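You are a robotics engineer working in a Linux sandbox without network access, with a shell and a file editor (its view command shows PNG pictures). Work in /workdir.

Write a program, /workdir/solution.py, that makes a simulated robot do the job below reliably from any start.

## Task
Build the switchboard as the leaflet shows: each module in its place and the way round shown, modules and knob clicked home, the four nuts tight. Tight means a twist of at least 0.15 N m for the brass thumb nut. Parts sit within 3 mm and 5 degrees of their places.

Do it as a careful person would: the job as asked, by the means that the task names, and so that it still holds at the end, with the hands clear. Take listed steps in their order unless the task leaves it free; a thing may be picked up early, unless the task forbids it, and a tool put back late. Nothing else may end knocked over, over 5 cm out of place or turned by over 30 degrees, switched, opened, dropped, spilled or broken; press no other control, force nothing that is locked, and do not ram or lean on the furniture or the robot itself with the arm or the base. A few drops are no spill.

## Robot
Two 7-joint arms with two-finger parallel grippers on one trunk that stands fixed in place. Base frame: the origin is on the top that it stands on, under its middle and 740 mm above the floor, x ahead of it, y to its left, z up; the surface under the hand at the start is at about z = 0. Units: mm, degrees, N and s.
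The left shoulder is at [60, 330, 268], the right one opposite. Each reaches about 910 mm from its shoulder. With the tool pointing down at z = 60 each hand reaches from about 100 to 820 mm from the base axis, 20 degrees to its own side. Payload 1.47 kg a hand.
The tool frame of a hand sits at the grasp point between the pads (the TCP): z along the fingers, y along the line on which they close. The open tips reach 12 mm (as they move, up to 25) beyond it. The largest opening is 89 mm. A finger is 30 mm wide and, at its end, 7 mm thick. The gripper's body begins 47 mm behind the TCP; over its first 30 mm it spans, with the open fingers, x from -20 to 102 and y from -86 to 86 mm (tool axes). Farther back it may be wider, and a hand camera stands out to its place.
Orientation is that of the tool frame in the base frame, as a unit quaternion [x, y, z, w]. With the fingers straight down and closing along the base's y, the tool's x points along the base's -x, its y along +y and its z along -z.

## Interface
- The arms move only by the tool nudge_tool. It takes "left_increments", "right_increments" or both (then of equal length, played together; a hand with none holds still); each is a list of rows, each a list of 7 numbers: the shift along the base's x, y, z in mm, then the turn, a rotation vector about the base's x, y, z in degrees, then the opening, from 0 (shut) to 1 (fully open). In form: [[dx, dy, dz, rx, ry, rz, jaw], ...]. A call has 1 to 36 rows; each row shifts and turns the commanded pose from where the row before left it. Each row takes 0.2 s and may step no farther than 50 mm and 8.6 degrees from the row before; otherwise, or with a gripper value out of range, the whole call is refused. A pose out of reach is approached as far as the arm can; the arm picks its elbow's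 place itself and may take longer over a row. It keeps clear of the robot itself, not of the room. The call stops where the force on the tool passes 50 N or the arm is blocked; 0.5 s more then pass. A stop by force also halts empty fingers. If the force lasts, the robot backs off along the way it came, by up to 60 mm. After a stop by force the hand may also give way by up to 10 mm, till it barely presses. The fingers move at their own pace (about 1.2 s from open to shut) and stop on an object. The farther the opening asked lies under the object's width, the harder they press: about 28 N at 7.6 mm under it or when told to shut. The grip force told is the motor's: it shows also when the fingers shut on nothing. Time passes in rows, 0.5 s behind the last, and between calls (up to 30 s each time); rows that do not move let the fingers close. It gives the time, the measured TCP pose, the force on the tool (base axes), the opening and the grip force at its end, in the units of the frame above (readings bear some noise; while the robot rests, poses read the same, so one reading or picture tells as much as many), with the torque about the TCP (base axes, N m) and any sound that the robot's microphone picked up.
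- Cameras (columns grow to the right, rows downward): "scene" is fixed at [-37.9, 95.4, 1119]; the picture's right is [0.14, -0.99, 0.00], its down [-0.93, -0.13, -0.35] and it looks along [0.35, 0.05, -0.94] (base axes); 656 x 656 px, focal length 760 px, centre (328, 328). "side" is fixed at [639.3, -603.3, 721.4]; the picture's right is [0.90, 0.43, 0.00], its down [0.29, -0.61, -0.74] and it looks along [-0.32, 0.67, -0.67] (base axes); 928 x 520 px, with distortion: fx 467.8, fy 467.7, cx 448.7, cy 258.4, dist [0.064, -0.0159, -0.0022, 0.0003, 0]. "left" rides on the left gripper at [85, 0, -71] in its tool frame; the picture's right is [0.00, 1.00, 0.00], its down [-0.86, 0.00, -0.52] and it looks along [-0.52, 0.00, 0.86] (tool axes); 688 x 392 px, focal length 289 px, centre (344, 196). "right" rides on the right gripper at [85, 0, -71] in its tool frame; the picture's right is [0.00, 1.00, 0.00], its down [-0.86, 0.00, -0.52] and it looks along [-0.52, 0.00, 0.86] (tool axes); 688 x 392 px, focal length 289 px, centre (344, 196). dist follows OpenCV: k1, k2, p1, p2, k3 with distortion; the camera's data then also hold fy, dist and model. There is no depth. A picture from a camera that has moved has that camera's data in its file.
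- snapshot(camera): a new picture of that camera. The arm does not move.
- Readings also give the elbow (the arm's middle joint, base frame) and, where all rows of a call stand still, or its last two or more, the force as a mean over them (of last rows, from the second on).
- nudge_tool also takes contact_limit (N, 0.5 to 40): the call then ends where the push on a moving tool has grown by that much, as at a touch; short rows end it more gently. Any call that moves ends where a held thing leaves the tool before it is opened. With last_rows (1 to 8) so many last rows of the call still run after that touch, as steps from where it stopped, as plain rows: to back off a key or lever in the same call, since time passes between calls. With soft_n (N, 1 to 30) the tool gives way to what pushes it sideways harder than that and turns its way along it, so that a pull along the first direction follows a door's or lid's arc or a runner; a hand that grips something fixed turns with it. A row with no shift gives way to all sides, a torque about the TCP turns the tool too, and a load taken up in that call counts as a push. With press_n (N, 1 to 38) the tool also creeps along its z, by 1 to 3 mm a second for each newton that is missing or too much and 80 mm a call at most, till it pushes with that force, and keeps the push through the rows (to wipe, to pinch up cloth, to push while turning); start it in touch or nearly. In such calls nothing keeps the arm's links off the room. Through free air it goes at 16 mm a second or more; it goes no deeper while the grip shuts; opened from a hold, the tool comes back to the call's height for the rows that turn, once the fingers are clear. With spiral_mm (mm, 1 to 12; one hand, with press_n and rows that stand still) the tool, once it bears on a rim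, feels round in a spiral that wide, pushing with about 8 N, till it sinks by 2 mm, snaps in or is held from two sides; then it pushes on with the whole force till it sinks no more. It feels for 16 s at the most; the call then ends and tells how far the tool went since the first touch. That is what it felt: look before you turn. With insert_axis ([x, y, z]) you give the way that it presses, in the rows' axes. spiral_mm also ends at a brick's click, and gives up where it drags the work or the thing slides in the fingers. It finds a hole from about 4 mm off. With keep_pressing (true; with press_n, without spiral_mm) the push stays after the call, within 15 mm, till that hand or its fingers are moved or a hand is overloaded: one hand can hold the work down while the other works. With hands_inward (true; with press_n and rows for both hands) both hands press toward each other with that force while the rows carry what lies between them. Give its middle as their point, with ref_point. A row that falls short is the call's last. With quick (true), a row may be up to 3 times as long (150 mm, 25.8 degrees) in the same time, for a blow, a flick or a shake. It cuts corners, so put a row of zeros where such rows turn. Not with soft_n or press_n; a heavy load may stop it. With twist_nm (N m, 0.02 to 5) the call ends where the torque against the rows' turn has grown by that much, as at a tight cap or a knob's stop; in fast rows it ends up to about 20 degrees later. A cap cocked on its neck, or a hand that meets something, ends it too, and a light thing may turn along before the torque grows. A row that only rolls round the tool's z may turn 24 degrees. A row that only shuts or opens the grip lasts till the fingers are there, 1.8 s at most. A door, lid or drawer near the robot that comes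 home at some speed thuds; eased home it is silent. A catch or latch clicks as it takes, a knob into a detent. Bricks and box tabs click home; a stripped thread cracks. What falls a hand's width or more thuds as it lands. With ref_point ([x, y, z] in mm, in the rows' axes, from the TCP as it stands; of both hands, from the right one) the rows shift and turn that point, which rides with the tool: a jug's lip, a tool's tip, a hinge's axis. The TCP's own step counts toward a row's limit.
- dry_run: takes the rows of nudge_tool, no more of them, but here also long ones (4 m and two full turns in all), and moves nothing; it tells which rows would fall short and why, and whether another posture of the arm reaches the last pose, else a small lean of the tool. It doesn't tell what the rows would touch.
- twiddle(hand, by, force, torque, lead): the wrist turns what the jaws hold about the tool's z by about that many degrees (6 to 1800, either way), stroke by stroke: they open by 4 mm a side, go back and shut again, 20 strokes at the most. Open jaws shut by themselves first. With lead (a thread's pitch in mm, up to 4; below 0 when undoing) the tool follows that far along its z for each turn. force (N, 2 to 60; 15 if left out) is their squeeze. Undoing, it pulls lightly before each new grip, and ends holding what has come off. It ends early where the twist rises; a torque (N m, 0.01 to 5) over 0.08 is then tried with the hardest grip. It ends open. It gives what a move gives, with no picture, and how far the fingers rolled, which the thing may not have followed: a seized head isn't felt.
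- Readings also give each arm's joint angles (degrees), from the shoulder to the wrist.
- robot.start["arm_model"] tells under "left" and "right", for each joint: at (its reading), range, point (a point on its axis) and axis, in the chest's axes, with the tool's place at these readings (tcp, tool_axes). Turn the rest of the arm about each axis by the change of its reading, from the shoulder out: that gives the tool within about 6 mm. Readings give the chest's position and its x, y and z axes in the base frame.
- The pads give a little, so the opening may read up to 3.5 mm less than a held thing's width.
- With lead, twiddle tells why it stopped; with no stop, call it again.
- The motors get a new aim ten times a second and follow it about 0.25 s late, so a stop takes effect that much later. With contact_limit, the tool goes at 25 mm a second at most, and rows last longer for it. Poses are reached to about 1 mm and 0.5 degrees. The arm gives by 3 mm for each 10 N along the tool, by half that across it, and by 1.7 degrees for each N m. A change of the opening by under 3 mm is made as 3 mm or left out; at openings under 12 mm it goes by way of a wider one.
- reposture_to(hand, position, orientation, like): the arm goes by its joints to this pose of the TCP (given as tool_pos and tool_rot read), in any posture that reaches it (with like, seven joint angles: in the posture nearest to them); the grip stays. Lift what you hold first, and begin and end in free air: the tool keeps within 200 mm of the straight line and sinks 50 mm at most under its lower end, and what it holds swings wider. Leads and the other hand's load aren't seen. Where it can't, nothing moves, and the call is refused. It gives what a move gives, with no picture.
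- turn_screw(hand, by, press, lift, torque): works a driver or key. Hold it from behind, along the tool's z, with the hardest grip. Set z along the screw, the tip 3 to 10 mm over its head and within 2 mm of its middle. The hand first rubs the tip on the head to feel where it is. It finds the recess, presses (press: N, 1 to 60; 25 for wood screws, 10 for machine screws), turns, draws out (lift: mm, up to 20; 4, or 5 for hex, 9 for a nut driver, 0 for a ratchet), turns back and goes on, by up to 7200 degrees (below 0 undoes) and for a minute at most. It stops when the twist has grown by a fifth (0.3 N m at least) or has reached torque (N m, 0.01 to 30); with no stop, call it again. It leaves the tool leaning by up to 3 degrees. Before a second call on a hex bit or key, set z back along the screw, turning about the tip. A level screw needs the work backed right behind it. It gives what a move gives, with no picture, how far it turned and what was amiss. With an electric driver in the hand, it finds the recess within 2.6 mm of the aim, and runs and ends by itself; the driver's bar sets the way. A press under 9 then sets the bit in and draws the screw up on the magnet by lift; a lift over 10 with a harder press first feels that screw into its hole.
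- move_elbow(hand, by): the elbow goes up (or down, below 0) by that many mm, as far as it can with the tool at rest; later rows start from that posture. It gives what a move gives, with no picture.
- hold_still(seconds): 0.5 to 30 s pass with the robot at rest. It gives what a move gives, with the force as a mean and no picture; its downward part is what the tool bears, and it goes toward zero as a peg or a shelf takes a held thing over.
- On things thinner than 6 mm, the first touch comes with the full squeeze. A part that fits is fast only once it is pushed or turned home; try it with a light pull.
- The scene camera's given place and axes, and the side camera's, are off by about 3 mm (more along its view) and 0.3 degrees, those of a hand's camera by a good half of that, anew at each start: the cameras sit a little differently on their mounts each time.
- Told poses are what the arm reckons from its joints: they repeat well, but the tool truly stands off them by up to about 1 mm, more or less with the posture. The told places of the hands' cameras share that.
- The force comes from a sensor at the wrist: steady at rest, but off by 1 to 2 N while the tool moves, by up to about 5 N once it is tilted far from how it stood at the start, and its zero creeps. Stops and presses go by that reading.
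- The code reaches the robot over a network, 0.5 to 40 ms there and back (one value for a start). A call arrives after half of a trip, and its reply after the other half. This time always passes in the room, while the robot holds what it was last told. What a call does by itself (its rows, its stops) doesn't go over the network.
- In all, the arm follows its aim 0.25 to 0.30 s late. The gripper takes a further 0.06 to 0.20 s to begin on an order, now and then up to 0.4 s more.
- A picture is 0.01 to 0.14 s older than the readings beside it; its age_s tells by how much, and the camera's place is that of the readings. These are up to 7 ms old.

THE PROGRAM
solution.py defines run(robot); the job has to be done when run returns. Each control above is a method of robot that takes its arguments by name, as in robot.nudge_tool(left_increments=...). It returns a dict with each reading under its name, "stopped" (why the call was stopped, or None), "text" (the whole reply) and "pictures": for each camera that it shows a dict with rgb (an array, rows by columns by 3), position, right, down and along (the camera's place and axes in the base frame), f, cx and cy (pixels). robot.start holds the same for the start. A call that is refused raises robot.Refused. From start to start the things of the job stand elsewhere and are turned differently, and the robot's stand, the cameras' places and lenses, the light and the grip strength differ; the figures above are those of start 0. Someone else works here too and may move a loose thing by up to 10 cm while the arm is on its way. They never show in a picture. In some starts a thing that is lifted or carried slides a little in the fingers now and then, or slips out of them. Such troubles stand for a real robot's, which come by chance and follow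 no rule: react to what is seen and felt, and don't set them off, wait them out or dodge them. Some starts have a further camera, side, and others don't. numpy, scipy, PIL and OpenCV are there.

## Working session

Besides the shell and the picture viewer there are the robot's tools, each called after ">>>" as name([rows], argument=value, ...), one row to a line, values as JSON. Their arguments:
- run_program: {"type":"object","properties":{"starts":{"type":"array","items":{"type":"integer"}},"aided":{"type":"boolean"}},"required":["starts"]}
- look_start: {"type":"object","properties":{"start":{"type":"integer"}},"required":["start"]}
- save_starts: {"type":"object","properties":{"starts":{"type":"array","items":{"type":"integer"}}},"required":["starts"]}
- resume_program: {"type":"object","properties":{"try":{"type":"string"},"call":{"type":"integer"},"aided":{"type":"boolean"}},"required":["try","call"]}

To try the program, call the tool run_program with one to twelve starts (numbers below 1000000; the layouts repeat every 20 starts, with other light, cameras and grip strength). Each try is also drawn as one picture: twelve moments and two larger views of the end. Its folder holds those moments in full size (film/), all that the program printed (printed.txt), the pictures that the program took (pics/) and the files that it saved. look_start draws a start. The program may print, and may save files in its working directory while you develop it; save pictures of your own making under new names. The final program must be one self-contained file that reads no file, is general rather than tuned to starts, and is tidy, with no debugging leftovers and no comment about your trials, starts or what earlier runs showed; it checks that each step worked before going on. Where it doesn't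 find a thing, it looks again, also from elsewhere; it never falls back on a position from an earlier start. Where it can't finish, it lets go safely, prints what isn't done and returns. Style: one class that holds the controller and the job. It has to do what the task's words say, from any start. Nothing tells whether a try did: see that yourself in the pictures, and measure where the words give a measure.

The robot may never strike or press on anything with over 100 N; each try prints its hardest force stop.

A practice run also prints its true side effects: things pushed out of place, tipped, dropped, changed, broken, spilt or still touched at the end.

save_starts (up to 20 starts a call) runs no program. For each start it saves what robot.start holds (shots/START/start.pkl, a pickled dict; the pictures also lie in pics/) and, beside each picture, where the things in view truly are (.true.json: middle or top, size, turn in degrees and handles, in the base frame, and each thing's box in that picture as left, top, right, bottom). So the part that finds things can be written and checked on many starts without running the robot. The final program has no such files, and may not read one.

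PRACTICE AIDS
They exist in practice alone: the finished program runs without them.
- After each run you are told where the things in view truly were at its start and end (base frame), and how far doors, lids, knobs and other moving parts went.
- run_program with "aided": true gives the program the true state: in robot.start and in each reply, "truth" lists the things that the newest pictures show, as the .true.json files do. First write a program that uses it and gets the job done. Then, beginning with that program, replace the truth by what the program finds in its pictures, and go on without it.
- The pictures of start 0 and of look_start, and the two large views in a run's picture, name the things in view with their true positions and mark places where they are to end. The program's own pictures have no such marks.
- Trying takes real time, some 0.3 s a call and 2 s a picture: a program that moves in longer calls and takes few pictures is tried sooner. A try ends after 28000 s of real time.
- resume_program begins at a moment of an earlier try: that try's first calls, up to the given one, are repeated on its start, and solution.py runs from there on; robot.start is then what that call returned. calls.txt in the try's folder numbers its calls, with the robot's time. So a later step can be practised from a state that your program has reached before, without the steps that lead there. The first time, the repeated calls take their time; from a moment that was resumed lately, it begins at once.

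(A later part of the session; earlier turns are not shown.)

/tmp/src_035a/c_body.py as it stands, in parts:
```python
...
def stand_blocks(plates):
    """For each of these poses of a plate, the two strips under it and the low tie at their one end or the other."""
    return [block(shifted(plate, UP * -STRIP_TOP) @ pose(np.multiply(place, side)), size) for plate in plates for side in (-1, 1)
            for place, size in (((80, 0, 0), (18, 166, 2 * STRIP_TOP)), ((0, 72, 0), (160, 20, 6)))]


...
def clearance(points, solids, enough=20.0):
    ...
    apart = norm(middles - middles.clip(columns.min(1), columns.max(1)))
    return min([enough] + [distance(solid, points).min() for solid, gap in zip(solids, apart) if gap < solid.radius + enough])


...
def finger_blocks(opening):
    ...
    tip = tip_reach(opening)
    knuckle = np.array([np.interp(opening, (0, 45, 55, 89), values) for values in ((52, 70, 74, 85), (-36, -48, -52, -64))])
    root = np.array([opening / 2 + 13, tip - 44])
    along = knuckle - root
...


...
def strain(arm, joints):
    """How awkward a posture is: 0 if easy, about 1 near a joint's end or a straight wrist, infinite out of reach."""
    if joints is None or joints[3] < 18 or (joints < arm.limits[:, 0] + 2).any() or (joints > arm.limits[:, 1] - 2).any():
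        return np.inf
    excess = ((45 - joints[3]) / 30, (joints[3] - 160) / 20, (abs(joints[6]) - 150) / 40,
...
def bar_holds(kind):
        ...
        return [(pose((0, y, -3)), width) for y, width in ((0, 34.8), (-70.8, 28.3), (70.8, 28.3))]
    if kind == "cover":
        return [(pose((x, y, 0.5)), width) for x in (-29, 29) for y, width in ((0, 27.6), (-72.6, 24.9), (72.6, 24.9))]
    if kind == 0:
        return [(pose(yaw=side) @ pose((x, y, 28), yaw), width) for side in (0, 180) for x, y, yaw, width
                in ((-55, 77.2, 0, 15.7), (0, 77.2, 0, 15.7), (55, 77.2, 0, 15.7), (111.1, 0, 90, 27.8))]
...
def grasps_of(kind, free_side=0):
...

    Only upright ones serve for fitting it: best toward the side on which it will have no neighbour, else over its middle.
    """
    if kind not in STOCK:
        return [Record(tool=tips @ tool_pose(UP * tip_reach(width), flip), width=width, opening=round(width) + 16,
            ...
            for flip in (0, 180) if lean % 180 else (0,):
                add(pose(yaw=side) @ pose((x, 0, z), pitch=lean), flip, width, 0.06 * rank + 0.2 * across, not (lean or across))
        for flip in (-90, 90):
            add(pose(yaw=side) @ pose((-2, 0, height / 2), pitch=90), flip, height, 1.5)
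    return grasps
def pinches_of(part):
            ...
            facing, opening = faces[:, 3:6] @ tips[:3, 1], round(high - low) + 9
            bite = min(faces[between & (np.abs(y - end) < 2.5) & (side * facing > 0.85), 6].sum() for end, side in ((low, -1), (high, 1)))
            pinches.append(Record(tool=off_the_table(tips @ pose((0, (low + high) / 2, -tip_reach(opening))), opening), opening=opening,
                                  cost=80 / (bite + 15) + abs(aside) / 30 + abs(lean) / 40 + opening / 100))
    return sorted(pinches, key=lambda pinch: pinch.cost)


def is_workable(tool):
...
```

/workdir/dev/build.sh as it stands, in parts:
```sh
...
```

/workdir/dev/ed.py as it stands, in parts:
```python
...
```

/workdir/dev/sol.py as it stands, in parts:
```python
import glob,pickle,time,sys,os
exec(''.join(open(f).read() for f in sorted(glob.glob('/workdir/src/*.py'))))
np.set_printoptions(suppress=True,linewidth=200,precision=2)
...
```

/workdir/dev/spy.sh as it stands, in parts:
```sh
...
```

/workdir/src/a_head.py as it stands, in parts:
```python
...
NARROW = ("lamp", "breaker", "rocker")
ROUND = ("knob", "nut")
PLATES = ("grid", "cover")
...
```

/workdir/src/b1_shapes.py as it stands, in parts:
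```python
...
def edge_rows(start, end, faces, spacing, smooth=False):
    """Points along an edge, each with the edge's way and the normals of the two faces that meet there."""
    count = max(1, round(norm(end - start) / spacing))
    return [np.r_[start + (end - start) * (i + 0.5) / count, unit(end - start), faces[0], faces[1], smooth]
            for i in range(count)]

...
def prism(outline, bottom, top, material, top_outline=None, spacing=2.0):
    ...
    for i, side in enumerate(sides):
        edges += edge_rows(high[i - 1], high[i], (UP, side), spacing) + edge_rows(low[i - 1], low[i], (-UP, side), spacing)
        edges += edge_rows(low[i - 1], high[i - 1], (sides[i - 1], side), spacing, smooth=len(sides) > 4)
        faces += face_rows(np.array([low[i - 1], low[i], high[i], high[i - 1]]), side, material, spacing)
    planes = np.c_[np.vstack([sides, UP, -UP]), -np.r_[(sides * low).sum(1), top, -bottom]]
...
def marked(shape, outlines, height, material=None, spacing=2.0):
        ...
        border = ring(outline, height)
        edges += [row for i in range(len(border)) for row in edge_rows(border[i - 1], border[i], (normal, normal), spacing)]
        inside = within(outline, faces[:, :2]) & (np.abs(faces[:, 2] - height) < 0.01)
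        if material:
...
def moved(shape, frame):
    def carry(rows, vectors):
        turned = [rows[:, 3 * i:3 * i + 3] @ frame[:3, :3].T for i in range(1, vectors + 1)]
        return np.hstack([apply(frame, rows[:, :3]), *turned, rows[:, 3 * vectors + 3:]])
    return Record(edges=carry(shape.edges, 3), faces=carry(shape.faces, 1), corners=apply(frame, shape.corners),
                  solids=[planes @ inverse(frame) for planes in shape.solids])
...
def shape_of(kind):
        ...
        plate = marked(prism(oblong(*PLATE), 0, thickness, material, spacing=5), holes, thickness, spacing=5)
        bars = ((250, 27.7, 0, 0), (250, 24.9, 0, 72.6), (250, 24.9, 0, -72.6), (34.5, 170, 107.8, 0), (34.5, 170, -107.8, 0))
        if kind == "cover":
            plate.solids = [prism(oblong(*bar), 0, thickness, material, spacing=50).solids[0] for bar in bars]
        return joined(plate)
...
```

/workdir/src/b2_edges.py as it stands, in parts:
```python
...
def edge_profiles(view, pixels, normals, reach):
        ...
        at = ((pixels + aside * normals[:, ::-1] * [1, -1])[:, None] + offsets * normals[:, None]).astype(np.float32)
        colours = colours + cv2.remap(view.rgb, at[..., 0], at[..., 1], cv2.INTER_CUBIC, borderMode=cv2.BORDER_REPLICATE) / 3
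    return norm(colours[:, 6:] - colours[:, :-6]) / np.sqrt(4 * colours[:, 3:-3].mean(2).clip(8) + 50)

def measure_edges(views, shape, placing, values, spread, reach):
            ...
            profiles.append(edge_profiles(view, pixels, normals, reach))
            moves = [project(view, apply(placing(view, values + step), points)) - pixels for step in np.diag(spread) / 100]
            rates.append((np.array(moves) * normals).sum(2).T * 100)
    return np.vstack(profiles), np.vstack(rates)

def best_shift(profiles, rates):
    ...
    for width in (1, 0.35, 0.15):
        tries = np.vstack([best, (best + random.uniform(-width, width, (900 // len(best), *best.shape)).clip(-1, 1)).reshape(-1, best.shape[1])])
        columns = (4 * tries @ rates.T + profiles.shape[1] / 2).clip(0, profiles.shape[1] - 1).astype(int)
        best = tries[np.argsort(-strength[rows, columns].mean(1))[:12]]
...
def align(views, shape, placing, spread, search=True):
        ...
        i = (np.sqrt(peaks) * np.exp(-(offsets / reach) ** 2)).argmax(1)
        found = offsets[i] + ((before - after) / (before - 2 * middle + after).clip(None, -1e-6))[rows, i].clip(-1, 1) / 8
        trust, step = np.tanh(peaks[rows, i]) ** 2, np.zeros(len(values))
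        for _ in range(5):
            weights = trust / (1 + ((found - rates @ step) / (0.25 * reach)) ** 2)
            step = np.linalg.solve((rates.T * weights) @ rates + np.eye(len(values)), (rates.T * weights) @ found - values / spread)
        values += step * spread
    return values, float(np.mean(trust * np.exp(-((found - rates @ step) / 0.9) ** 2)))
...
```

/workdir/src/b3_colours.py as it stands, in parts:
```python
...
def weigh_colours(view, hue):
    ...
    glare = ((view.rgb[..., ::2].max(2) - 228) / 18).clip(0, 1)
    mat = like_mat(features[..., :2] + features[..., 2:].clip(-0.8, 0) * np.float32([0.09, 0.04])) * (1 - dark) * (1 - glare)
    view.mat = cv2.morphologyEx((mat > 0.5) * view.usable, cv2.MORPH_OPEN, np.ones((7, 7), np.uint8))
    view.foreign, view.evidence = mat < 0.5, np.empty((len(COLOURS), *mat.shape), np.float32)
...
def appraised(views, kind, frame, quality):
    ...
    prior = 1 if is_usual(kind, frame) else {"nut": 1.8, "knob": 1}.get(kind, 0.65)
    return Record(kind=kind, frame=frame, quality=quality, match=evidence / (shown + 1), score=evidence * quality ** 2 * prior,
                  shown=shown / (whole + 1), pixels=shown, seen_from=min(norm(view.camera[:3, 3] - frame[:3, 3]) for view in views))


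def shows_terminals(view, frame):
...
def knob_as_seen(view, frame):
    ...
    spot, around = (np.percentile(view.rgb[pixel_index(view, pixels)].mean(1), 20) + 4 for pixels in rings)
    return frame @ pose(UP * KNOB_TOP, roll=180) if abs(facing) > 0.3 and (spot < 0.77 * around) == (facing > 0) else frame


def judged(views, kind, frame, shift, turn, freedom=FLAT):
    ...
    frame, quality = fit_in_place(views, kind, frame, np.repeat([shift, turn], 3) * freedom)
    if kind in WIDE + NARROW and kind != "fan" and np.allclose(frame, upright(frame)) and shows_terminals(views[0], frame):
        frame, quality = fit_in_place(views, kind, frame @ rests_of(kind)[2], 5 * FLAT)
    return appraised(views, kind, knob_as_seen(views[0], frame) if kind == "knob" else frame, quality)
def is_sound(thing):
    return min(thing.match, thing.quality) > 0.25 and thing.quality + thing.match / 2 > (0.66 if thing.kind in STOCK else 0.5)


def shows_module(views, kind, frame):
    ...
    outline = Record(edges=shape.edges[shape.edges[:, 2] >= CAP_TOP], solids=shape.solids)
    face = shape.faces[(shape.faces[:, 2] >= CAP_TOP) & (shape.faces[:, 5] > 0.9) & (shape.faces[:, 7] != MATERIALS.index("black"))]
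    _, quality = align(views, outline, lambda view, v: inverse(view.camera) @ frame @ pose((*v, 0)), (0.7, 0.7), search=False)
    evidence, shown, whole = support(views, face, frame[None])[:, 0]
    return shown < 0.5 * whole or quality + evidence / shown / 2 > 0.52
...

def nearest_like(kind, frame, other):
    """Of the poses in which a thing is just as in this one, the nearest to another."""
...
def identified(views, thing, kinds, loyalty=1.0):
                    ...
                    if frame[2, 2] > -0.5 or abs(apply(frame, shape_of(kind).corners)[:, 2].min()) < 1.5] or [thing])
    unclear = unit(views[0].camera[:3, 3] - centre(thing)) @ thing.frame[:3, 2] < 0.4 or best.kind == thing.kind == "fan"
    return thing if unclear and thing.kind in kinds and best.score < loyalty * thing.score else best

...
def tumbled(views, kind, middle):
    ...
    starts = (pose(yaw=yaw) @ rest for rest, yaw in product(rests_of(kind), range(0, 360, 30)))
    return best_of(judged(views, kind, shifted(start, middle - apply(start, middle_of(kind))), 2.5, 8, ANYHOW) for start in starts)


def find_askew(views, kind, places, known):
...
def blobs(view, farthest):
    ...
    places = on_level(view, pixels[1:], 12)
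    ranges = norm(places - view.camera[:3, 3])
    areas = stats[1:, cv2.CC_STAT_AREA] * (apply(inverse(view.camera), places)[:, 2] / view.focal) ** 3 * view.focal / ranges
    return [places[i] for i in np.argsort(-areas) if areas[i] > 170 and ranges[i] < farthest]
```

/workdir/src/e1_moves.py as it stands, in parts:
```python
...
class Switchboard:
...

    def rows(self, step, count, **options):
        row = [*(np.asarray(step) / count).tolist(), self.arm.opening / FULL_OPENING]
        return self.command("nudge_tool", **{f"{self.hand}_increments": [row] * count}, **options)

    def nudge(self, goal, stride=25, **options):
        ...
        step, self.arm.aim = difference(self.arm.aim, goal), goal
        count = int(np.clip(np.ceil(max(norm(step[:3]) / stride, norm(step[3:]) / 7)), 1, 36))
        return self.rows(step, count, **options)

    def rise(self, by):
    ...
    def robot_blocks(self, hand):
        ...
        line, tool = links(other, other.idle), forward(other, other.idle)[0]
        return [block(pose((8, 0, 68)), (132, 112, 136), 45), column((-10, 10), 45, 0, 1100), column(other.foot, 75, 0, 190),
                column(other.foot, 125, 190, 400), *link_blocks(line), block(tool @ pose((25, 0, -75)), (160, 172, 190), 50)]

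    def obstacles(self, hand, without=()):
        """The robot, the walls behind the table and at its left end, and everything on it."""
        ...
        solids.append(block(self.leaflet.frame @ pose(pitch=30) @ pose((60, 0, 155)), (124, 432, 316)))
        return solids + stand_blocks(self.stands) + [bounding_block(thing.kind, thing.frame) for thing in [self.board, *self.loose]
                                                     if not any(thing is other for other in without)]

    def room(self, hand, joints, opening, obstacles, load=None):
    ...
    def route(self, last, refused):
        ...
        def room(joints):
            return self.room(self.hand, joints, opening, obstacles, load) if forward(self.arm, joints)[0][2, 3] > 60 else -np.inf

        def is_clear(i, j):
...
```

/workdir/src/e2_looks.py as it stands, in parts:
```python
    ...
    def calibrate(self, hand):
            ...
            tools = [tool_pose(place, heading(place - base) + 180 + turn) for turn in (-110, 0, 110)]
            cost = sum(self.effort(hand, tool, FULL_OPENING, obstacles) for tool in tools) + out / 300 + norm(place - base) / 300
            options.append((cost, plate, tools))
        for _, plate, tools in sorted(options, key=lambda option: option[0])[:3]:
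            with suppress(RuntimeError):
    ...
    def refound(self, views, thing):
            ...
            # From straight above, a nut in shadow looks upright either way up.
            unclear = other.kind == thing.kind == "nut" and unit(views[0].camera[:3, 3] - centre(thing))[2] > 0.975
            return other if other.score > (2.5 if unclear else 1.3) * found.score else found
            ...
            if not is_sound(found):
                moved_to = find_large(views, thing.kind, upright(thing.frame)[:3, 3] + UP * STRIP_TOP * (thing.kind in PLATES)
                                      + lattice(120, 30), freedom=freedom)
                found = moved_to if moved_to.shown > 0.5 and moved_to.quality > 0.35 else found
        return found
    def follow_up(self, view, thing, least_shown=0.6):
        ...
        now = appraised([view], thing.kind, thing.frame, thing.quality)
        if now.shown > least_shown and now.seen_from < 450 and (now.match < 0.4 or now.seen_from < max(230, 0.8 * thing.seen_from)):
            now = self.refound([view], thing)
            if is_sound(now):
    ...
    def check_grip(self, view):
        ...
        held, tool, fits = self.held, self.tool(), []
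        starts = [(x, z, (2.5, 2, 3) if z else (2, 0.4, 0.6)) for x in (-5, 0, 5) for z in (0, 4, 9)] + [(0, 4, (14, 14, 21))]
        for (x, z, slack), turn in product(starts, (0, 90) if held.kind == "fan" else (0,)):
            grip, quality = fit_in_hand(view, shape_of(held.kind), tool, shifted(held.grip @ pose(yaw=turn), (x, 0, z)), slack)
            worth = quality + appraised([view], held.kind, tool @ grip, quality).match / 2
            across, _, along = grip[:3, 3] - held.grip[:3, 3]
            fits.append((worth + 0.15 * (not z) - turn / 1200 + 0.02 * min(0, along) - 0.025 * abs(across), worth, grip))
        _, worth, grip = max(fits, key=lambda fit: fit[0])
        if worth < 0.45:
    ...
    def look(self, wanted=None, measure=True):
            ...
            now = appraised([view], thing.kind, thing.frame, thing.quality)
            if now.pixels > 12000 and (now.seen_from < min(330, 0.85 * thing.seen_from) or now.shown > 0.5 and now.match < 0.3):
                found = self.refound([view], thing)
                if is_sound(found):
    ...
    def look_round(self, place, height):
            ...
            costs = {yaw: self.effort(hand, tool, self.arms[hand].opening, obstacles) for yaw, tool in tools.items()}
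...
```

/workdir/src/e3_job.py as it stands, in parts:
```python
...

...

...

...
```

```bash
cd /workdir/dev; python - <<'EOF'
from ed import sub
# ---- b1
sub('b1_shapes','''        edges += edge_rows(high[i - 1], high[i], (UP, side), spacing) + edge_rows(low[i - 1], low[i], (-UP, side), spacing)
''','''        edges += edge_rows(high[i - 1], high[i], (UP, side), spacing)
        edges += edge_rows(low[i - 1], low[i], (-UP, side), spacing)
''')
sub('b1_shapes','''        edges += [row for i in range(len(border)) for row in edge_rows(border[i - 1], border[i], (normal, normal), spacing)]
''','''        for start, end in zip(np.roll(border, 1, 0), border):
            edges += edge_rows(start, end, (normal, normal), spacing)
''')
sub('b1_shapes','''        bars = ((250, 27.7, 0, 0), (250, 24.9, 0, 72.6), (250, 24.9, 0, -72.6), (34.5, 170, 107.8, 0), (34.5, 170, -107.8, 0))
        if kind == "cover":
''','''        if kind == "cover":
            bars = ((250, 27.7, 0, 0), (250, 24.9, 0, 72.6), (250, 24.9, 0, -72.6),
                    (34.5, 170, 107.8, 0), (34.5, 170, -107.8, 0))
''')
sub('b1_shapes','''    count = max(1, round(norm(end - start) / spacing))
    return [np.r_[start + (end - start) * (i + 0.5) / count, unit(end - start), faces[0], faces[1], smooth]
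            for i in range(count)]''','''    pieces = max(1, round(norm(end - start) / spacing))
    return [np.r_[start + (end - start) * (i + 0.5) / pieces, unit(end - start), faces[0], faces[1], smooth]
            for i in range(pieces)]''')
sub('b1_shapes','''        turned = [rows[:, 3 * i:3 * i + 3] @ frame[:3, :3].T for i in range(1, vectors + 1)]
        return np.hstack([apply(frame, rows[:, :3]), *turned, rows[:, 3 * vectors + 3:]])
''','''        ways = [rows[:, 3 * i:3 * i + 3] @ frame[:3, :3].T for i in range(1, vectors + 1)]
        return np.hstack([apply(frame, rows[:, :3]), *ways, rows[:, 3 * vectors + 3:]])

''')
# ---- b2
sub('b2_edges','''        colours = colours + cv2.remap(view.rgb, at[..., 0], at[..., 1], cv2.INTER_CUBIC, borderMode=cv2.BORDER_REPLICATE) / 3
''','''        colours += cv2.remap(view.rgb, at[..., 0], at[..., 1], cv2.INTER_CUBIC, borderMode=cv2.BORDER_REPLICATE) / 3
''')
sub('b2_edges','''            moves = [project(view, apply(placing(view, values + step), points)) - pixels for step in np.diag(spread) / 100]
            rates.append((np.array(moves) * normals).sum(2).T * 100)
''','''            nearby = [project(view, apply(placing(view, values + step), points)) for step in np.diag(spread) / 100]
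            rates.append(((nearby - pixels) * normals).sum(2).T * 100)
''')
sub('b2_edges','''        tries = np.vstack([best, (best + random.uniform(-width, width, (900 // len(best), *best.shape)).clip(-1, 1)).reshape(-1, best.shape[1])])
''','''        tries = np.vstack([best, *(best + random.uniform(-width, width, (900 // len(best), *best.shape)))])
''')
sub('b2_edges','''        found = offsets[i] + ((before - after) / (before - 2 * middle + after).clip(None, -1e-6))[rows, i].clip(-1, 1) / 8
''','''        bend = (before - 2 * middle + after).clip(None, -1e-6)
        found = offsets[i] + ((before - after) / bend)[rows, i].clip(-1, 1) / 8
''')
sub('b2_edges','''            weights = trust / (1 + ((found - rates @ step) / (0.25 * reach)) ** 2)
            step = np.linalg.solve((rates.T * weights) @ rates + np.eye(len(values)), (rates.T * weights) @ found - values / spread)
''','''            weighted = rates.T * (trust / (1 + ((found - rates @ step) / (0.25 * reach)) ** 2))
            step = np.linalg.solve(weighted @ rates + np.eye(len(values)), weighted @ found - values / spread)
''')
# ---- b3
sub('b3_colours','''    mat = like_mat(features[..., :2] + features[..., 2:].clip(-0.8, 0) * np.float32([0.09, 0.04])) * (1 - dark) * (1 - glare)
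''','''    shade = features[..., 2:].clip(-0.8, 0) * np.float32([0.09, 0.04])
    mat = like_mat(features[..., :2] + shade) * (1 - dark) * (1 - glare)
''')
sub('b3_colours','''    return Record(kind=kind, frame=frame, quality=quality, match=evidence / (shown + 1), score=evidence * quality ** 2 * prior,
                  shown=shown / (whole + 1), pixels=shown, seen_from=min(norm(view.camera[:3, 3] - frame[:3, 3]) for view in views))
''','''    return Record(kind=kind, frame=frame, quality=quality, match=evidence / (shown + 1),
                  score=evidence * quality ** 2 * prior, shown=shown / (whole + 1), pixels=shown,
                  seen_from=min(norm(view.camera[:3, 3] - frame[:3, 3]) for view in views))
''')
sub('b3_colours','''    return frame @ pose(UP * KNOB_TOP, roll=180) if abs(facing) > 0.3 and (spot < 0.77 * around) == (facing > 0) else frame
''','''    wrong_end = abs(facing) > 0.3 and (spot < 0.77 * around) == (facing > 0)
    return frame @ pose(UP * KNOB_TOP, roll=180) if wrong_end else frame
''')
sub('b3_colours','''    if kind in WIDE + NARROW and kind != "fan" and np.allclose(frame, upright(frame)) and shows_terminals(views[0], frame):
''','''    if kind in MODULES and kind != "fan" and np.allclose(frame, upright(frame)) and shows_terminals(views[0], frame):
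''')
sub('b3_colours','''    return min(thing.match, thing.quality) > 0.25 and thing.quality + thing.match / 2 > (0.66 if thing.kind in STOCK else 0.5)
''','''    least = 0.66 if thing.kind in STOCK else 0.5
    return min(thing.match, thing.quality) > 0.25 and thing.quality + thing.match / 2 > least
''')
sub('b3_colours','''    face = shape.faces[(shape.faces[:, 2] >= CAP_TOP) & (shape.faces[:, 5] > 0.9) & (shape.faces[:, 7] != MATERIALS.index("black"))]
    _, quality = align(views, outline, lambda view, v: inverse(view.camera) @ frame @ pose((*v, 0)), (0.7, 0.7), search=False)
''','''    height, upward, material = shape.faces[:, (2, 5, 7)].T
    face = shape.faces[(height >= CAP_TOP) & (upward > 0.9) & (material != MATERIALS.index("black"))]
    _, quality = align(views, outline, lambda view, v: inverse(view.camera) @ frame @ pose((*v, 0)), (0.7, 0.7), False)
''')
sub('b3_colours','''    unclear = unit(views[0].camera[:3, 3] - centre(thing)) @ thing.frame[:3, 2] < 0.4 or best.kind == thing.kind == "fan"
''','''    unclear = toward_camera(views[0], thing) @ thing.frame[:3, 2] < 0.4 or best.kind == thing.kind == "fan"
''')
sub('b3_colours','''def nearest_like(kind, frame, other):''','''def toward_camera(view, thing):
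    return unit(view.camera[:3, 3] - centre(thing))


def nearest_like(kind, frame, other):''')
sub('e2_looks','''unit(views[0].camera[:3, 3] - centre(thing))[2] > 0.975''','''toward_camera(views[0], thing)[2] > 0.975''')
sub('b3_colours','''    return best_of(judged(views, kind, shifted(start, middle - apply(start, middle_of(kind))), 2.5, 8, ANYHOW) for start in starts)
''','''    return best_of(judged(views, kind, shifted(start, middle - apply(start, middle_of(kind))), 2.5, 8, ANYHOW)
                   for start in starts)
''')
sub('b3_colours','''    ranges = norm(places - view.camera[:3, 3])
    areas = stats[1:, cv2.CC_STAT_AREA] * (apply(inverse(view.camera), places)[:, 2] / view.focal) ** 3 * view.focal / ranges
''','''    ranges, depths = norm(places - view.camera[:3, 3]), apply(inverse(view.camera), places)[:, 2]
    areas = stats[1:, cv2.CC_STAT_AREA] * depths ** 3 / view.focal ** 2 / ranges
''')
# ---- c
sub('c_body','''    return [block(shifted(plate, UP * -STRIP_TOP) @ pose(np.multiply(place, side)), size) for plate in plates for side in (-1, 1)
            for place, size in (((80, 0, 0), (18, 166, 2 * STRIP_TOP)), ((0, 72, 0), (160, 20, 6)))]
''','''    pieces = ((80, 0, 0), (18, 166, 2 * STRIP_TOP)), ((0, 72, 0), (160, 20, 6))
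    return [block(shifted(plate, UP * -STRIP_TOP) @ pose(np.multiply(place, side)), size)
            for plate, side, (place, size) in product(plates, (-1, 1), pieces)]
''')
sub('c_body','''    return min([enough] + [distance(solid, points).min() for solid, gap in zip(solids, apart) if gap < solid.radius + enough])
''','''    near = [solid for solid, gap in zip(solids, apart) if gap < solid.radius + enough]
    return min([enough] + [distance(solid, points).min() for solid in near])
''')
sub('c_body','''    knuckle = np.array([np.interp(opening, (0, 45, 55, 89), values) for values in ((52, 70, 74, 85), (-36, -48, -52, -64))])
''','''    knuckle = np.array([np.interp(opening, (0, 45, 55, 89), path) for path in ((52, 70, 74, 85), (-36, -48, -52, -64))])
''')
sub('c_body','''    if joints is None or joints[3] < 18 or (joints < arm.limits[:, 0] + 2).any() or (joints > arm.limits[:, 1] - 2).any():
''','''    low, high = arm.limits.T
    if joints is None or joints[3] < 18 or (joints < low + 2).any() or (joints > high - 2).any():
''')
sub('c_body','''    Only upright ones serve for fitting it: best toward the side on which it will have no neighbour, else over its middle.
''','''    Only upright ones serve for fitting it: best toward the side on which it will have no neighbour,
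    else over its middle.
''')
sub('c_body','''                add(pose(yaw=side) @ pose((x, 0, z), pitch=lean), flip, width, 0.06 * rank + 0.2 * across, not (lean or across))
''','''                add(pose(yaw=side) @ pose((x, 0, z), pitch=lean), flip, width, 0.06 * rank + 0.2 * across,
                    fits=not (lean or across))
''')
sub('c_body','''            bite = min(faces[between & (np.abs(y - end) < 2.5) & (side * facing > 0.85), 6].sum() for end, side in ((low, -1), (high, 1)))
            pinches.append(Record(tool=off_the_table(tips @ pose((0, (low + high) / 2, -tip_reach(opening))), opening), opening=opening,
                                  cost=80 / (bite + 15) + abs(aside) / 30 + abs(lean) / 40 + opening / 100))
''','''            bite = min(faces[between & (np.abs(y - end) < 2.5) & (side * facing > 0.85), 6].sum()
                       for end, side in ((low, -1), (high, 1)))
            tool = off_the_table(tips @ pose((0, (low + high) / 2, -tip_reach(opening))), opening)
            cost = 80 / (bite + 15) + abs(aside) / 30 + abs(lean) / 40 + opening / 100
            pinches.append(Record(tool=tool, opening=opening, cost=cost))
''')
# ---- e1
sub('e1_moves','''        return [block(pose((8, 0, 68)), (132, 112, 136), 45), column((-10, 10), 45, 0, 1100), column(other.foot, 75, 0, 190),
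                column(other.foot, 125, 190, 400), *link_blocks(line), block(tool @ pose((25, 0, -75)), (160, 172, 190), 50)]
''','''        return [block(pose((8, 0, 68)), (132, 112, 136), 45), column((-10, 10), 45, 0, 1100),
                column(other.foot, 75, 0, 190), column(other.foot, 125, 190, 400), *link_blocks(line),
                block(tool @ pose((25, 0, -75)), (160, 172, 190), 50)]
''')
sub('e1_moves','''        return solids + stand_blocks(self.stands) + [bounding_block(thing.kind, thing.frame) for thing in [self.board, *self.loose]
                                                     if not any(thing is other for other in without)]
''','''        things = [thing for thing in [self.board, *self.loose] if not any(thing is other for other in without)]
        return solids + stand_blocks(self.stands) + [bounding_block(thing.kind, thing.frame) for thing in things]
''')
sub('e1_moves','''            return self.room(self.hand, joints, opening, obstacles, load) if forward(self.arm, joints)[0][2, 3] > 60 else -np.inf
''','''            aloft = forward(self.arm, joints)[0][2, 3] > 60
            return self.room(self.hand, joints, opening, obstacles, load) if aloft else -np.inf
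''')
sub('e1_moves','''    def rows(self, step, count, **options):
        row = [*(np.asarray(step) / count).tolist(), self.arm.opening / FULL_OPENING]
        return self.command("nudge_tool", **{f"{self.hand}_increments": [row] * count}, **options)
''','''    def rows(self, step, number, **options):
        row = [*(np.asarray(step) / number).tolist(), self.arm.opening / FULL_OPENING]
        return self.command("nudge_tool", **{f"{self.hand}_increments": [row] * number}, **options)
''')
sub('e1_moves','''        count = int(np.clip(np.ceil(max(norm(step[:3]) / stride, norm(step[3:]) / 7)), 1, 36))
        return self.rows(step, count, **options)
''','''        number = int(np.clip(np.ceil(max(norm(step[:3]) / stride, norm(step[3:]) / 7)), 1, 36))
        return self.rows(step, number, **options)
''')
# ---- e2
sub('e2_looks','''            cost = sum(self.effort(hand, tool, FULL_OPENING, obstacles) for tool in tools) + out / 300 + norm(place - base) / 300
            options.append((cost, plate, tools))
''','''            effort = sum(self.effort(hand, tool, FULL_OPENING, obstacles) for tool in tools)
            options.append((effort + out / 300 + norm(place - base) / 300, plate, tools))
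''')
sub('e2_looks','''                moved_to = find_large(views, thing.kind, upright(thing.frame)[:3, 3] + UP * STRIP_TOP * (thing.kind in PLATES)
                                      + lattice(120, 30), freedom=freedom)
''','''                place = upright(thing.frame)[:3, 3] + UP * STRIP_TOP * (thing.kind in PLATES)
                moved_to = find_large(views, thing.kind, place + lattice(120, 30), freedom=freedom)
''')
sub('e2_looks','''        if now.shown > least_shown and now.seen_from < 450 and (now.match < 0.4 or now.seen_from < max(230, 0.8 * thing.seen_from)):
''','''        closer = now.seen_from < max(230, 0.8 * thing.seen_from)
        if now.shown > least_shown and now.seen_from < 450 and (closer or now.match < 0.4):
''')
sub('e2_looks','''        starts = [(x, z, (2.5, 2, 3) if z else (2, 0.4, 0.6)) for x in (-5, 0, 5) for z in (0, 4, 9)] + [(0, 4, (14, 14, 21))]
        for (x, z, slack), turn in product(starts, (0, 90) if held.kind == "fan" else (0,)):
            grip, quality = fit_in_hand(view, shape_of(held.kind), tool, shifted(held.grip @ pose(yaw=turn), (x, 0, z)), slack)
''','''        starts = [(x, z, (2.5, 2, 3) if z else (2, 0.4, 0.6)) for x in (-5, 0, 5) for z in (0, 4, 9)]
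        for (x, z, slack), turn in product([*starts, (0, 4, (14, 14, 21))], (0, 90) if held.kind == "fan" else (0,)):
            start = shifted(held.grip @ pose(yaw=turn), (x, 0, z))
            grip, quality = fit_in_hand(view, shape_of(held.kind), tool, start, slack)
''')
sub('e2_looks','''            fits.append((worth + 0.15 * (not z) - turn / 1200 + 0.02 * min(0, along) - 0.025 * abs(across), worth, grip))
''','''            prior = 0.15 * (not z) - turn / 1200 + 0.02 * min(0, along) - 0.025 * abs(across)
            fits.append((worth + prior, worth, grip))
''')
sub('e2_looks','''            if now.pixels > 12000 and (now.seen_from < min(330, 0.85 * thing.seen_from) or now.shown > 0.5 and now.match < 0.3):
''','''            closer = now.seen_from < min(330, 0.85 * thing.seen_from)
            if now.pixels > 12000 and (closer or now.shown > 0.5 and now.match < 0.3):
''')
sub('e2_looks','''            options += [(costs[a] + costs[b] + back / 35 + 0.3 * (hand != self.hand) - abs(wrap(a - b)) / 900, hand, tools[a], tools[b])
''','''            extra = back / 35 + 0.3 * (hand != self.hand)
            options += [(costs[a] + costs[b] + extra - abs(wrap(a - b)) / 900, hand, tools[a], tools[b])
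''')
sub('e2_looks','''        found = best_of(tipped(views, kind, shifted(goal, UP * engaged * share)) for goal, share in product(goals, (0.1, 0.4, 0.7, 1)))
''','''        found = best_of(tipped(views, kind, shifted(goal, UP * engaged * share))
                        for goal, share in product(goals, (0.1, 0.4, 0.7, 1)))
''')
sub('e2_looks','''        highest = 4 if kind in WIDE + NARROW and self.doubts > 1 else engaged
''','''        highest = 4 if kind in MODULES and self.doubts > 1 else engaged
        steepest = 15 if raised < 4 else 9
''')
sub('e2_looks','(15 if raised < 4 else 9) and abs','steepest and abs')
sub('e2_looks','''        stations = product((200, 400, 600), np.linspace(right + 150, left - 150, 5), [0]) if self.vain_searches < 3 else ()
        for place in sorted([self.lost_at] * 2 + [*map(np.array, stations)], key=lambda place: norm(place - self.lost_at)):
''','''        places = [self.lost_at] * 2
        if self.vain_searches < 3:
            places += map(np.array, product((200, 400, 600), np.linspace(right + 150, left - 150, 5), [0]))
        for place in sorted(places, key=lambda place: norm(place - self.lost_at)):
''')
# ---- e3
sub('e3_job','''            frames = [stand @ pose(shift * (0.6, 1, 0)) for shift in lattice(50, 25) if norm(difference(stand, part.frame)) < 160]
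''','''            shifts = lattice(50, 25) * (0.6, 1, 0) if norm(difference(stand, part.frame)) < 160 else ()
            frames = [stand @ pose(shift) for shift in shifts]
''')
sub('e3_job','''        slack = 5 if kind in PLATES else 12 if step.stage == "put" and (kind in ROUND or step.frame[2, 2] < 0.9) else 0.5
        if raised[2, 3] - tool[2, 3] > slack:
''','''        may_drop = step.stage == "put" and (kind in ROUND or step.frame[2, 2] < 0.9)
        if raised[2, 3] - tool[2, 3] > (5 if kind in PLATES else 12 if may_drop else 0.5):
''')
sub('e3_job','''    def free_side(self, seat, among, within):
        """Which way along the row a seat has none of these modules fitted close beside it: 0 for both ways or neither."""
''','''    def free_side(self, seat, among, reach):
        """Which way along its row a seat has none of these modules fitted close by: 0 for both ways or neither."""
''')
sub('e3_job','if abs(gap) < within)','if abs(gap) < reach)')
sub('e3_job','''                    yield Record(stage="pick", hand=hand, grasp=grasp, frame=step.frame), grasp.cost + 0.1 * (hand != step.hand), left
''','''                    extra = grasp.cost + 0.1 * (hand != step.hand)
                    yield Record(stage="pick", hand=hand, grasp=grasp, frame=step.frame), extra, left
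''')
sub('e3_job','''            state = (step.hand, id(step.grasp), not step.first) if step.stage == "pick" else (step.stage, step.frame.tobytes(), not reached)
''','''            state = ((step.hand, id(step.grasp), not step.first) if step.stage == "pick"
                     else (step.stage, step.frame.tobytes(), not reached))
''')
sub('e3_job','''            for new, extra, left in self.steps_after(step, part.kind, grasps, goals if step.first or not reserved else [], places):
''','''            open_goals = goals if step.first or not reserved else []
            for new, extra, left in self.steps_after(step, part.kind, grasps, open_goals, places):
''')
sub('e3_job','''        """A part of this kind and the move to make with it, if any: a fallen one comes first, then the easiest to fit."""''',
'''        """A part of this kind and the move to make with it, if any: first a fallen one, then the easiest to fit."""''')
sub('e3_job','''            if self.effort(hand, off_the_table(shifted(pinch.tool, shift), pinch.opening), pinch.opening, obstacles[hand]) < np.inf:
''','''            there = off_the_table(shifted(pinch.tool, shift), pinch.opening)
            if self.effort(hand, there, pinch.opening, obstacles[hand]) < np.inf:
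''')
sub('e3_job','''        if self.board.frame[2, 2] < np.cos(np.radians(2)):
            back = difference(upright(self.board.frame), self.level_board)
            return [*stepped(self.board.frame[None], np.outer((1 / 3, 2 / 3, 1), back), np.zeros(3))[0], self.level_board]
''','''        def in_thirds(step):
            return list(stepped(self.board.frame[None], np.outer((1 / 3, 2 / 3, 1), step), np.zeros(3))[0])

        if self.board.frame[2, 2] < np.cos(np.radians(2)):
            return [*in_thirds(difference(upright(self.board.frame), self.level_board)), self.level_board]
''')
sub('e3_job','''        courses = np.stack([stepped(self.board.frame[None], steps * share, np.zeros(3))[0] for share in (1 / 3, 2 / 3, 1)], 1)
        best, least = None, np.inf
        for cost, course in ((costs[i], courses[i]) for i in np.argsort(costs)):
            if cost < least and self.spare_reach(course[-1]) > 0:
                cost += sum(1 if part.frame[2, 2] > 0.9 else 0.3 for part in self.in_the_way(course))
                if cost < least and min(clearance(rim(frame, 15), fixed) for frame in course) > 8:
                    best, least = list(course), cost
''','''        best, least = None, np.inf
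        for cost, step in ((costs[i], steps[i]) for i in np.argsort(costs)):
            if cost < least and self.spare_reach((course := in_thirds(step))[-1]) > 0:
                cost += sum(1 if part.frame[2, 2] > 0.9 else 0.3 for part in self.in_the_way(course))
                if cost < least and min(clearance(rim(frame, 15), fixed) for frame in course) > 8:
                    best, least = course, cost
''')
sub('e3_job','''            tools, obstacles = [frame @ grasp.tool for frame in (self.board.frame, *course)], self.obstacles(hand, [self.board])
            cost = max(self.effort(hand, tool, grasp.opening, obstacles) for tool in tools) + grasp.cost + 0.1 * (hand != self.hand)
''','''            obstacles = self.obstacles(hand, [self.board])
            tools = [frame @ grasp.tool for frame in (self.board.frame, *course)]
            cost = max(self.effort(hand, tool, grasp.opening, obstacles) for tool in tools) + 0.1 * (hand != self.hand)
''')
sub('e3_job','''        """Looks at a thing from above and grips it, if it still lies as the move has it; returns its pose in the hand."""''',
'''        """Looks at a thing from above and grips it, if it still lies as planned; returns its pose in the hand."""''')
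sub('e3_job','''        if not in_place or self.nudge(shifted(pinch.tool, (centre(part) - place) * (1, 1, 0)), stride=5, contact_limit=6):
''','''        tool = shifted(pinch.tool, (centre(part) - place) * (1, 1, 0))
        if not in_place or self.nudge(tool, stride=5, contact_limit=6):
''')
sub('e3_job','''        tool = self.arm.aim
        self.lift(part, Record(''','''        self.lift(part, Record(''')
sub('e3_job','''        if clearance(apply(frame, shape_of(held.kind).corners), [bounding_block(t.kind, t.frame) for t in self.loose]) < 2:
''','''        others = [bounding_block(thing.kind, thing.frame) for thing in self.loose]
        if clearance(apply(frame, shape_of(held.kind).corners), others) < 2:
''')
sub('e3_job','''        """Presses a module or the knob with the fingertips, astride what stands out of its face; says if it is low enough."""
        top = {"knob": KNOB_TOP, "rocker": 30.5}.get(kind, CAP_TOP)
        aside = 4 * self.free_side(seat, NARROW, 25)
        home = self.touch(apply(self.board.frame @ seat, (aside, along, top)), {"fan": 20, "lamp": 22, "breaker": 33}.get(kind, 0))
''','''        """Presses a module or the knob with the fingertips, astride what stands out of it; says if it is down."""
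        spot = 4 * self.free_side(seat, NARROW, 25), along, {"knob": KNOB_TOP, "rocker": 30.5}.get(kind, CAP_TOP)
        home = self.touch(apply(self.board.frame @ seat, spot), {"fan": 20, "lamp": 22, "breaker": 33}.get(kind, 0))
''')
sub('e3_job','''        gone = [(kind, *place) for kind, *place in fitted if not shows_module(views, kind, self.board.frame @ pose(place))]
''','''        gone = [step for step in fitted if not shows_module(views, step[0], self.board.frame @ pose(step[1:]))]
''')
sub('a_head','''ROUND = ("knob", "nut")''','''MODULES = WIDE + NARROW
ROUND = ("knob", "nut")''')
import glob
for f in glob.glob('../src/*.py'):
    s=open(f).read().replace('WIDE + NARROW','MODULES').replace('MODULES = MODULES','MODULES = WIDE + NARROW'); open(f,'w').write(s)
EOF
./build.sh; cd ..; awk 'length($0)>120 {sub(/src\//,"",FILENAME); print FILENAME":"FNR": "$0}' src/*.py; cat dev/offline.py
```

```text
2016 solution.py
from sol import *
import json
from multiprocessing import Pool
cv2.setNumThreads(1)
def truth_of(n):
    seen={}
    for f in glob.glob(f'/workdir/shots/{n}/pics/*.true.json'):
        for t in json.load(open(f))['things']: seen[t['name'],tuple(t['centre'])]=t
    return [true_frame(t) for t in seen.values()]
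class Fake:
    class Refused(Exception): pass
    def __init__(s,n): s.start=pickle.load(open(f'/workdir/shots/{n}/start.pkl','rb'))
class Dry(Switchboard):
    swings=0
    def put(s,T,q=None):
        q=posture(s.arm,T) if q is None else q
        s.readings=dict(s.readings); h=s.hand
        s.readings[h+'_tool_pos']=T[:3,3]; s.readings[h+'_tool_rot']=Rotation.from_matrix(T[:3,:3]).as_quat(); s.readings[h+'_joint angles']=q; s.readings['stopped']=None
    def command(s,control,**k):
        if control=='reposture_to': s.swings+=1; q=np.array(k['like']); s.put(forward(s.arm,q)[0],q)
        else: s.put(s.arm.aim)
        s.readings[s.hand+'_width']=s.arm.opening or s.want
        return ''
    def look(s,wanted=None,measure=True):
        for t in s.loose+[s.board]: t.seen_from=100
    def take_hold(s,m):
        s.want=m.grasp.width; s.m=m
        s.out.append(f"{str(m.part.kind)[:3]}{m.hand[0].upper()}{'' if m.stage=='fit' else '~'}{m.whole_cost:.1f}" if m.part is not s.board else f'BOX{m.hand[0]}{m.cost:.1f}'); return super().take_hold(m)
    def slide_board(s,c):
        d=difference(s.board.frame,c[-1]); s.out.append(f'[{norm(d[:3]):.0f}/{d[5]:.0f}]'); return super().slide_board(c)
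    def do_step(s,*a):
        try: return super().do_step(*a)
        except RuntimeError: s.out.append('!'); raise
    def follow_board(s): pass
    def lift_out(s,p): s.out.append(f'LIFT {p.kind} {p.frame[:2,3].round()} {p.frame[2,2]:.1f}'); hand,pinch,shift=s.way_out(p); p.frame=shifted(p.frame,shift)
    def click_home(s,kind,seat): s.arm.opening=0; s.rise(30); return True
    lay_flat=screw_down=click_home
    def height_over(s,g): return 0
    def survey(s,h):
        n=s.n; rng=np.random.default_rng(n+s.seed)
        for hand,T in s.lookouts(300): s.use(hand); s.travel(T)
        th=[Record(kind=0 if k=='box' else k,frame=T,quality=1,seen_from=300) for k,T in truth_of(n)]
        s.board=[t for t in th if t.kind==0][0]; s.loose=[t for t in th if t.kind!=0]; s.stands=[t.frame for t in s.loose if t.kind in PLATES]
        s.leaflet=Record(frame=pose((567,s.table[:,1].mean()+rng.uniform(-15,15),0)))
        while sum(t.kind=='nut' for t in s.loose)<4:
            p=np.array([rng.uniform(330,520),s.table[:,1].mean()+rng.uniform(-400,400),10])
            if clearance(p[None],s.obstacles('left'),60)>40: s.loose.append(Record(kind='nut',frame=pose(p*[1,1,0]),quality=1,seen_from=300))
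        return True
def one(n):
    import io,contextlib
    d=Dry(Fake(n)); d.n=n; d.seed=0; d.out=[]; t=time.time(); b=io.StringIO()
    with contextlib.redirect_stdout(b):
        try: d.build()
        except Exception as e:
            import traceback; print(traceback.format_exc()[-200:])
    return f"{n} t{time.time()-t:.0f} sw{d.swings} {' '.join(d.out)} {sorted(set(b.getvalue().splitlines())) if '!' in d.out else b.getvalue().strip()}"
if __name__=='__main__':
    for r in Pool(2).imap(one,list(map(int,sys.argv[1:])) or range(20)): print(r,flush=True)
```

```bash
cd /workdir/dev; cat > t51.py <<'EOF'
"""replays the looks of a run with the present code and prints a digest"""
import sys; A=sys.argv[1:]; sys.argv=['x']
import glob
src=A[0]
text=open('sol.py').read().replace('/workdir/src',src); exec(text); exec(open('rp.py').read().replace('from sol import *','').split("if __name__")[0])
cv2.setNumThreads(1)
run=A[1]; calls=sorted(pickle.load(open(f'/workdir/runs/{run}/looks.pkl','rb')))[::int(A[2])]
for c in calls:
    s,pic=scene(run,c)
    for t in s.loose: t.seen_from=np.inf
    try: s.look()
    except RuntimeError as e: print(e)
    print(c,[ (t.kind,t.frame[:3,3].round(1).tolist(),round(t.quality,2)) for t in [s.board]+s.loose if t.seen_from<np.inf], s.held and s.held.grip[:3,3].round(1))
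EOF
export OMP_NUM_THREADS=1; (time python t51.py /tmp/src_035a 034_start64 5 > /tmp/o1.txt) 2>&1 | grep real & (time python t51.py /workdir/src 034_start64 5 > /tmp/o2.txt) 2>&1 | grep real; wait; wc -l /tmp/o1.txt; diff /tmp/o1.txt /tmp/o2.txt | cut -c1-300 | head; python offline.py | sed -E 's/ [a-z]{3}[LR]1\.[0-4]//g; s/ [a-z]{3}[LR]~2\.[0-7]/ ~/g'
```

```text
real	0m26.746s
real	0m26.807s
21 /tmp/o1.txt
0 t21 sw82 [43/-27] ~ [43/-27] ~ [43/-27] BOXl0.0 griL1.7 ~ breL~2.9 breL1.6 rocR1.6 ~ ~ rocL~2.8 rocL1.6 ~ rocL~3.5 ~ nutL1.7 The switchboard is built.
1 t35 sw83 [94/45] rocL~3.3 [94/45] rocL~4.5 [94/45] BOXl0.0 griL1.8 lamL~5.8 lamL~3.0 breL~3.6 breL1.5 ~ ~ ~ ~ rocL~4.1 ~ The switchboard is built.
2 t15 sw86 [58/-18] ~ [58/-18] ~ [58/-18] BOXl0.1 griL1.8 socL1.7 socL1.7 lamL~3.3 ~ ~ ~ ~ ~ ~ ~ rocL1.6 rocL~3.6 ~ The switchboard is built.
3 t16 sw81 [56/27] ~ [56/27] BOXr0.0 ~ ~ ~ ~ ~ ~ ~ rocL~3.9 ~ covR~3.2 nutR1.8 The switchboard is built.
4 t9 sw79 [33/18] BOXr0.0 ~ ~ breL~3.4 ~ ~ ~ ~ ~ ~ ~ covR1.8 The switchboard is built.
5 t18 sw82 [58/-27] rocL~3.3 [58/-27] knoL~2.9 [58/-27] BOXl0.0 griL1.6 fanL1.6 ~ breL~4.7 ~ rocL1.5 ~ ~ rocL~2.8 rocL1.6 ~ rocL~3.2 ~ knoL1.5 nutL1.7 The switchboard is built.
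6 t15 sw83 [97/-9] ~ [97/-9] ~ [97/-9] BOXl0.0 griL1.6 lamL~3.6 ~ breL~2.9 breL1.7 ~ ~ ~ rocL~3.7 ~ rocL~4.5 ~ nutL1.8 The switchboard is built.
7 t14 sw83 [75/-9] ~ [75/-9] BOXr0.0 griL~4.0 griL2.2 socL1.8 socL1.6 ~ ~ ~ ~ ~ ~ rocR~3.4 rocR~3.7 ~ nutL1.8 The switchboard is built.
8 t27 sw88 [86/36] rocL~4.9 [86/36] ~ [86/36] BOXl0.0 griL1.9 ~ lamL~3.7 ~ ~ ~ rocL~2.8 ~ rocL~3.4 ~ rocL~4.2 rocL~3.0 rocL1.6 The switchboard is built.
9 t11 sw74 [8/27] BOXr0.0 ~ breL~3.2 ~ ~ ~ ~ rocL~3.5 rocL~3.4 ~ nutL1.6 The switchboard is built.
10 t16 sw88 [80/-36] ~ [80/-36] ~ [80/-36] BOXr0.0 griL1.8 ~ socL1.9 ~ ~ ~ ~ rocL~3.4 ~ rocR~3.5 rocR~3.6 ~ nutL1.5 The switchboard is built.
11 t13 sw81 [24/-18] ~ [24/-18] BOXl0.0 griL1.8 chaL1.5 socL1.6 lamR~2.8 breL~3.7 ~ ~ ~ rocL~3.2 ~ rocL~4.0 rocL~2.9 rocL1.6 LIFT rocker [613. -40.] 0.1 rocR~3.6 ~ nutL1.8 The switchboard is built.
12 t23 sw81 [72/45] rocL~3.3 [72/45] ~ [72/45] BOXl0.0 griL1.8 ~ breL~2.8 breL1.6 rocL1.7 ~ ~ rocL~3.0 rocL1.5 rocL~3.2 ~ rocL~3.2 ~ knoL1.6 The switchboard is built.
13 t13 sw82 [51/-18] ~ [51/-18] BOXr0.0 griL2.2 socL~2.9 socL1.6 ~ breL~3.3 ~ ~ ~ ~ rocL~2.8 rocL1.6 rocL~4.0 rocL~2.9 rocL1.5 nutL1.6 nutL1.8 The switchboard is built.
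14 t21 sw86 [56/-27] ~ [56/-27] BOXl0.0 griL1.6 ~ breL~4.0 ~ breL1.5 ~ rocL~2.8 ~ rocL~2.8 rocL1.6 ~ rocL~3.3 ~ nutL1.7 The switchboard is built.
15 t20 sw77 [107/-36] ~ [107/-36] ~ [107/-36] BOXr0.0 griL1.6 ~ ~ breL1.6 ~ ~ ~ rocR~3.9 ~ The switchboard is built.
16 t18 sw80 [25/-27] ~ [25/-27] BOXl0.0 griL2.0 socL1.7 socL1.6 ~ breL~4.3 ~ ~ ~ ~ rocL~3.8 ~ rocL1.6 rocL~4.0 rocL~2.8 nutL1.6 nutL1.7 The switchboard is built.
17 t25 sw82 [43/-27] ~ [43/-27] BOXr0.0 griL2.0 breL~2.9 breL1.6 ~ ~ ~ rocL~3.0 rocL1.6 rocL~3.4 rocL~3.7 ~ The switchboard is built.
18 t24 sw87 [72/-27] ~ [72/-27] ~ [72/-27] ~ [72/-27] BOXr0.0 griL2.1 socL1.7 socL1.7 ~ ~ ~ ~ rocL~2.8 ~ rocL~3.9 rocL~2.9 rocL1.6 rocL~3.8 ~ rocL1.6 nutL1.8 The switchboard is built.
19 t22 sw86 [68/-27] rocR~4.7 [68/-27] BOXr0.0 fanL1.6 ~ ~ ~ ~ ~ rocR1.6 rocR~3.2 rocR1.6 rocR~3.2 ~ rocR~3.4 ~ covR~4.1 covR2.1 The switchboard is built.
```

```bash
cd /workdir/dev; cp -r ../src /tmp/src_035; ./spy.sh
```

```text
2107 solution.py
```

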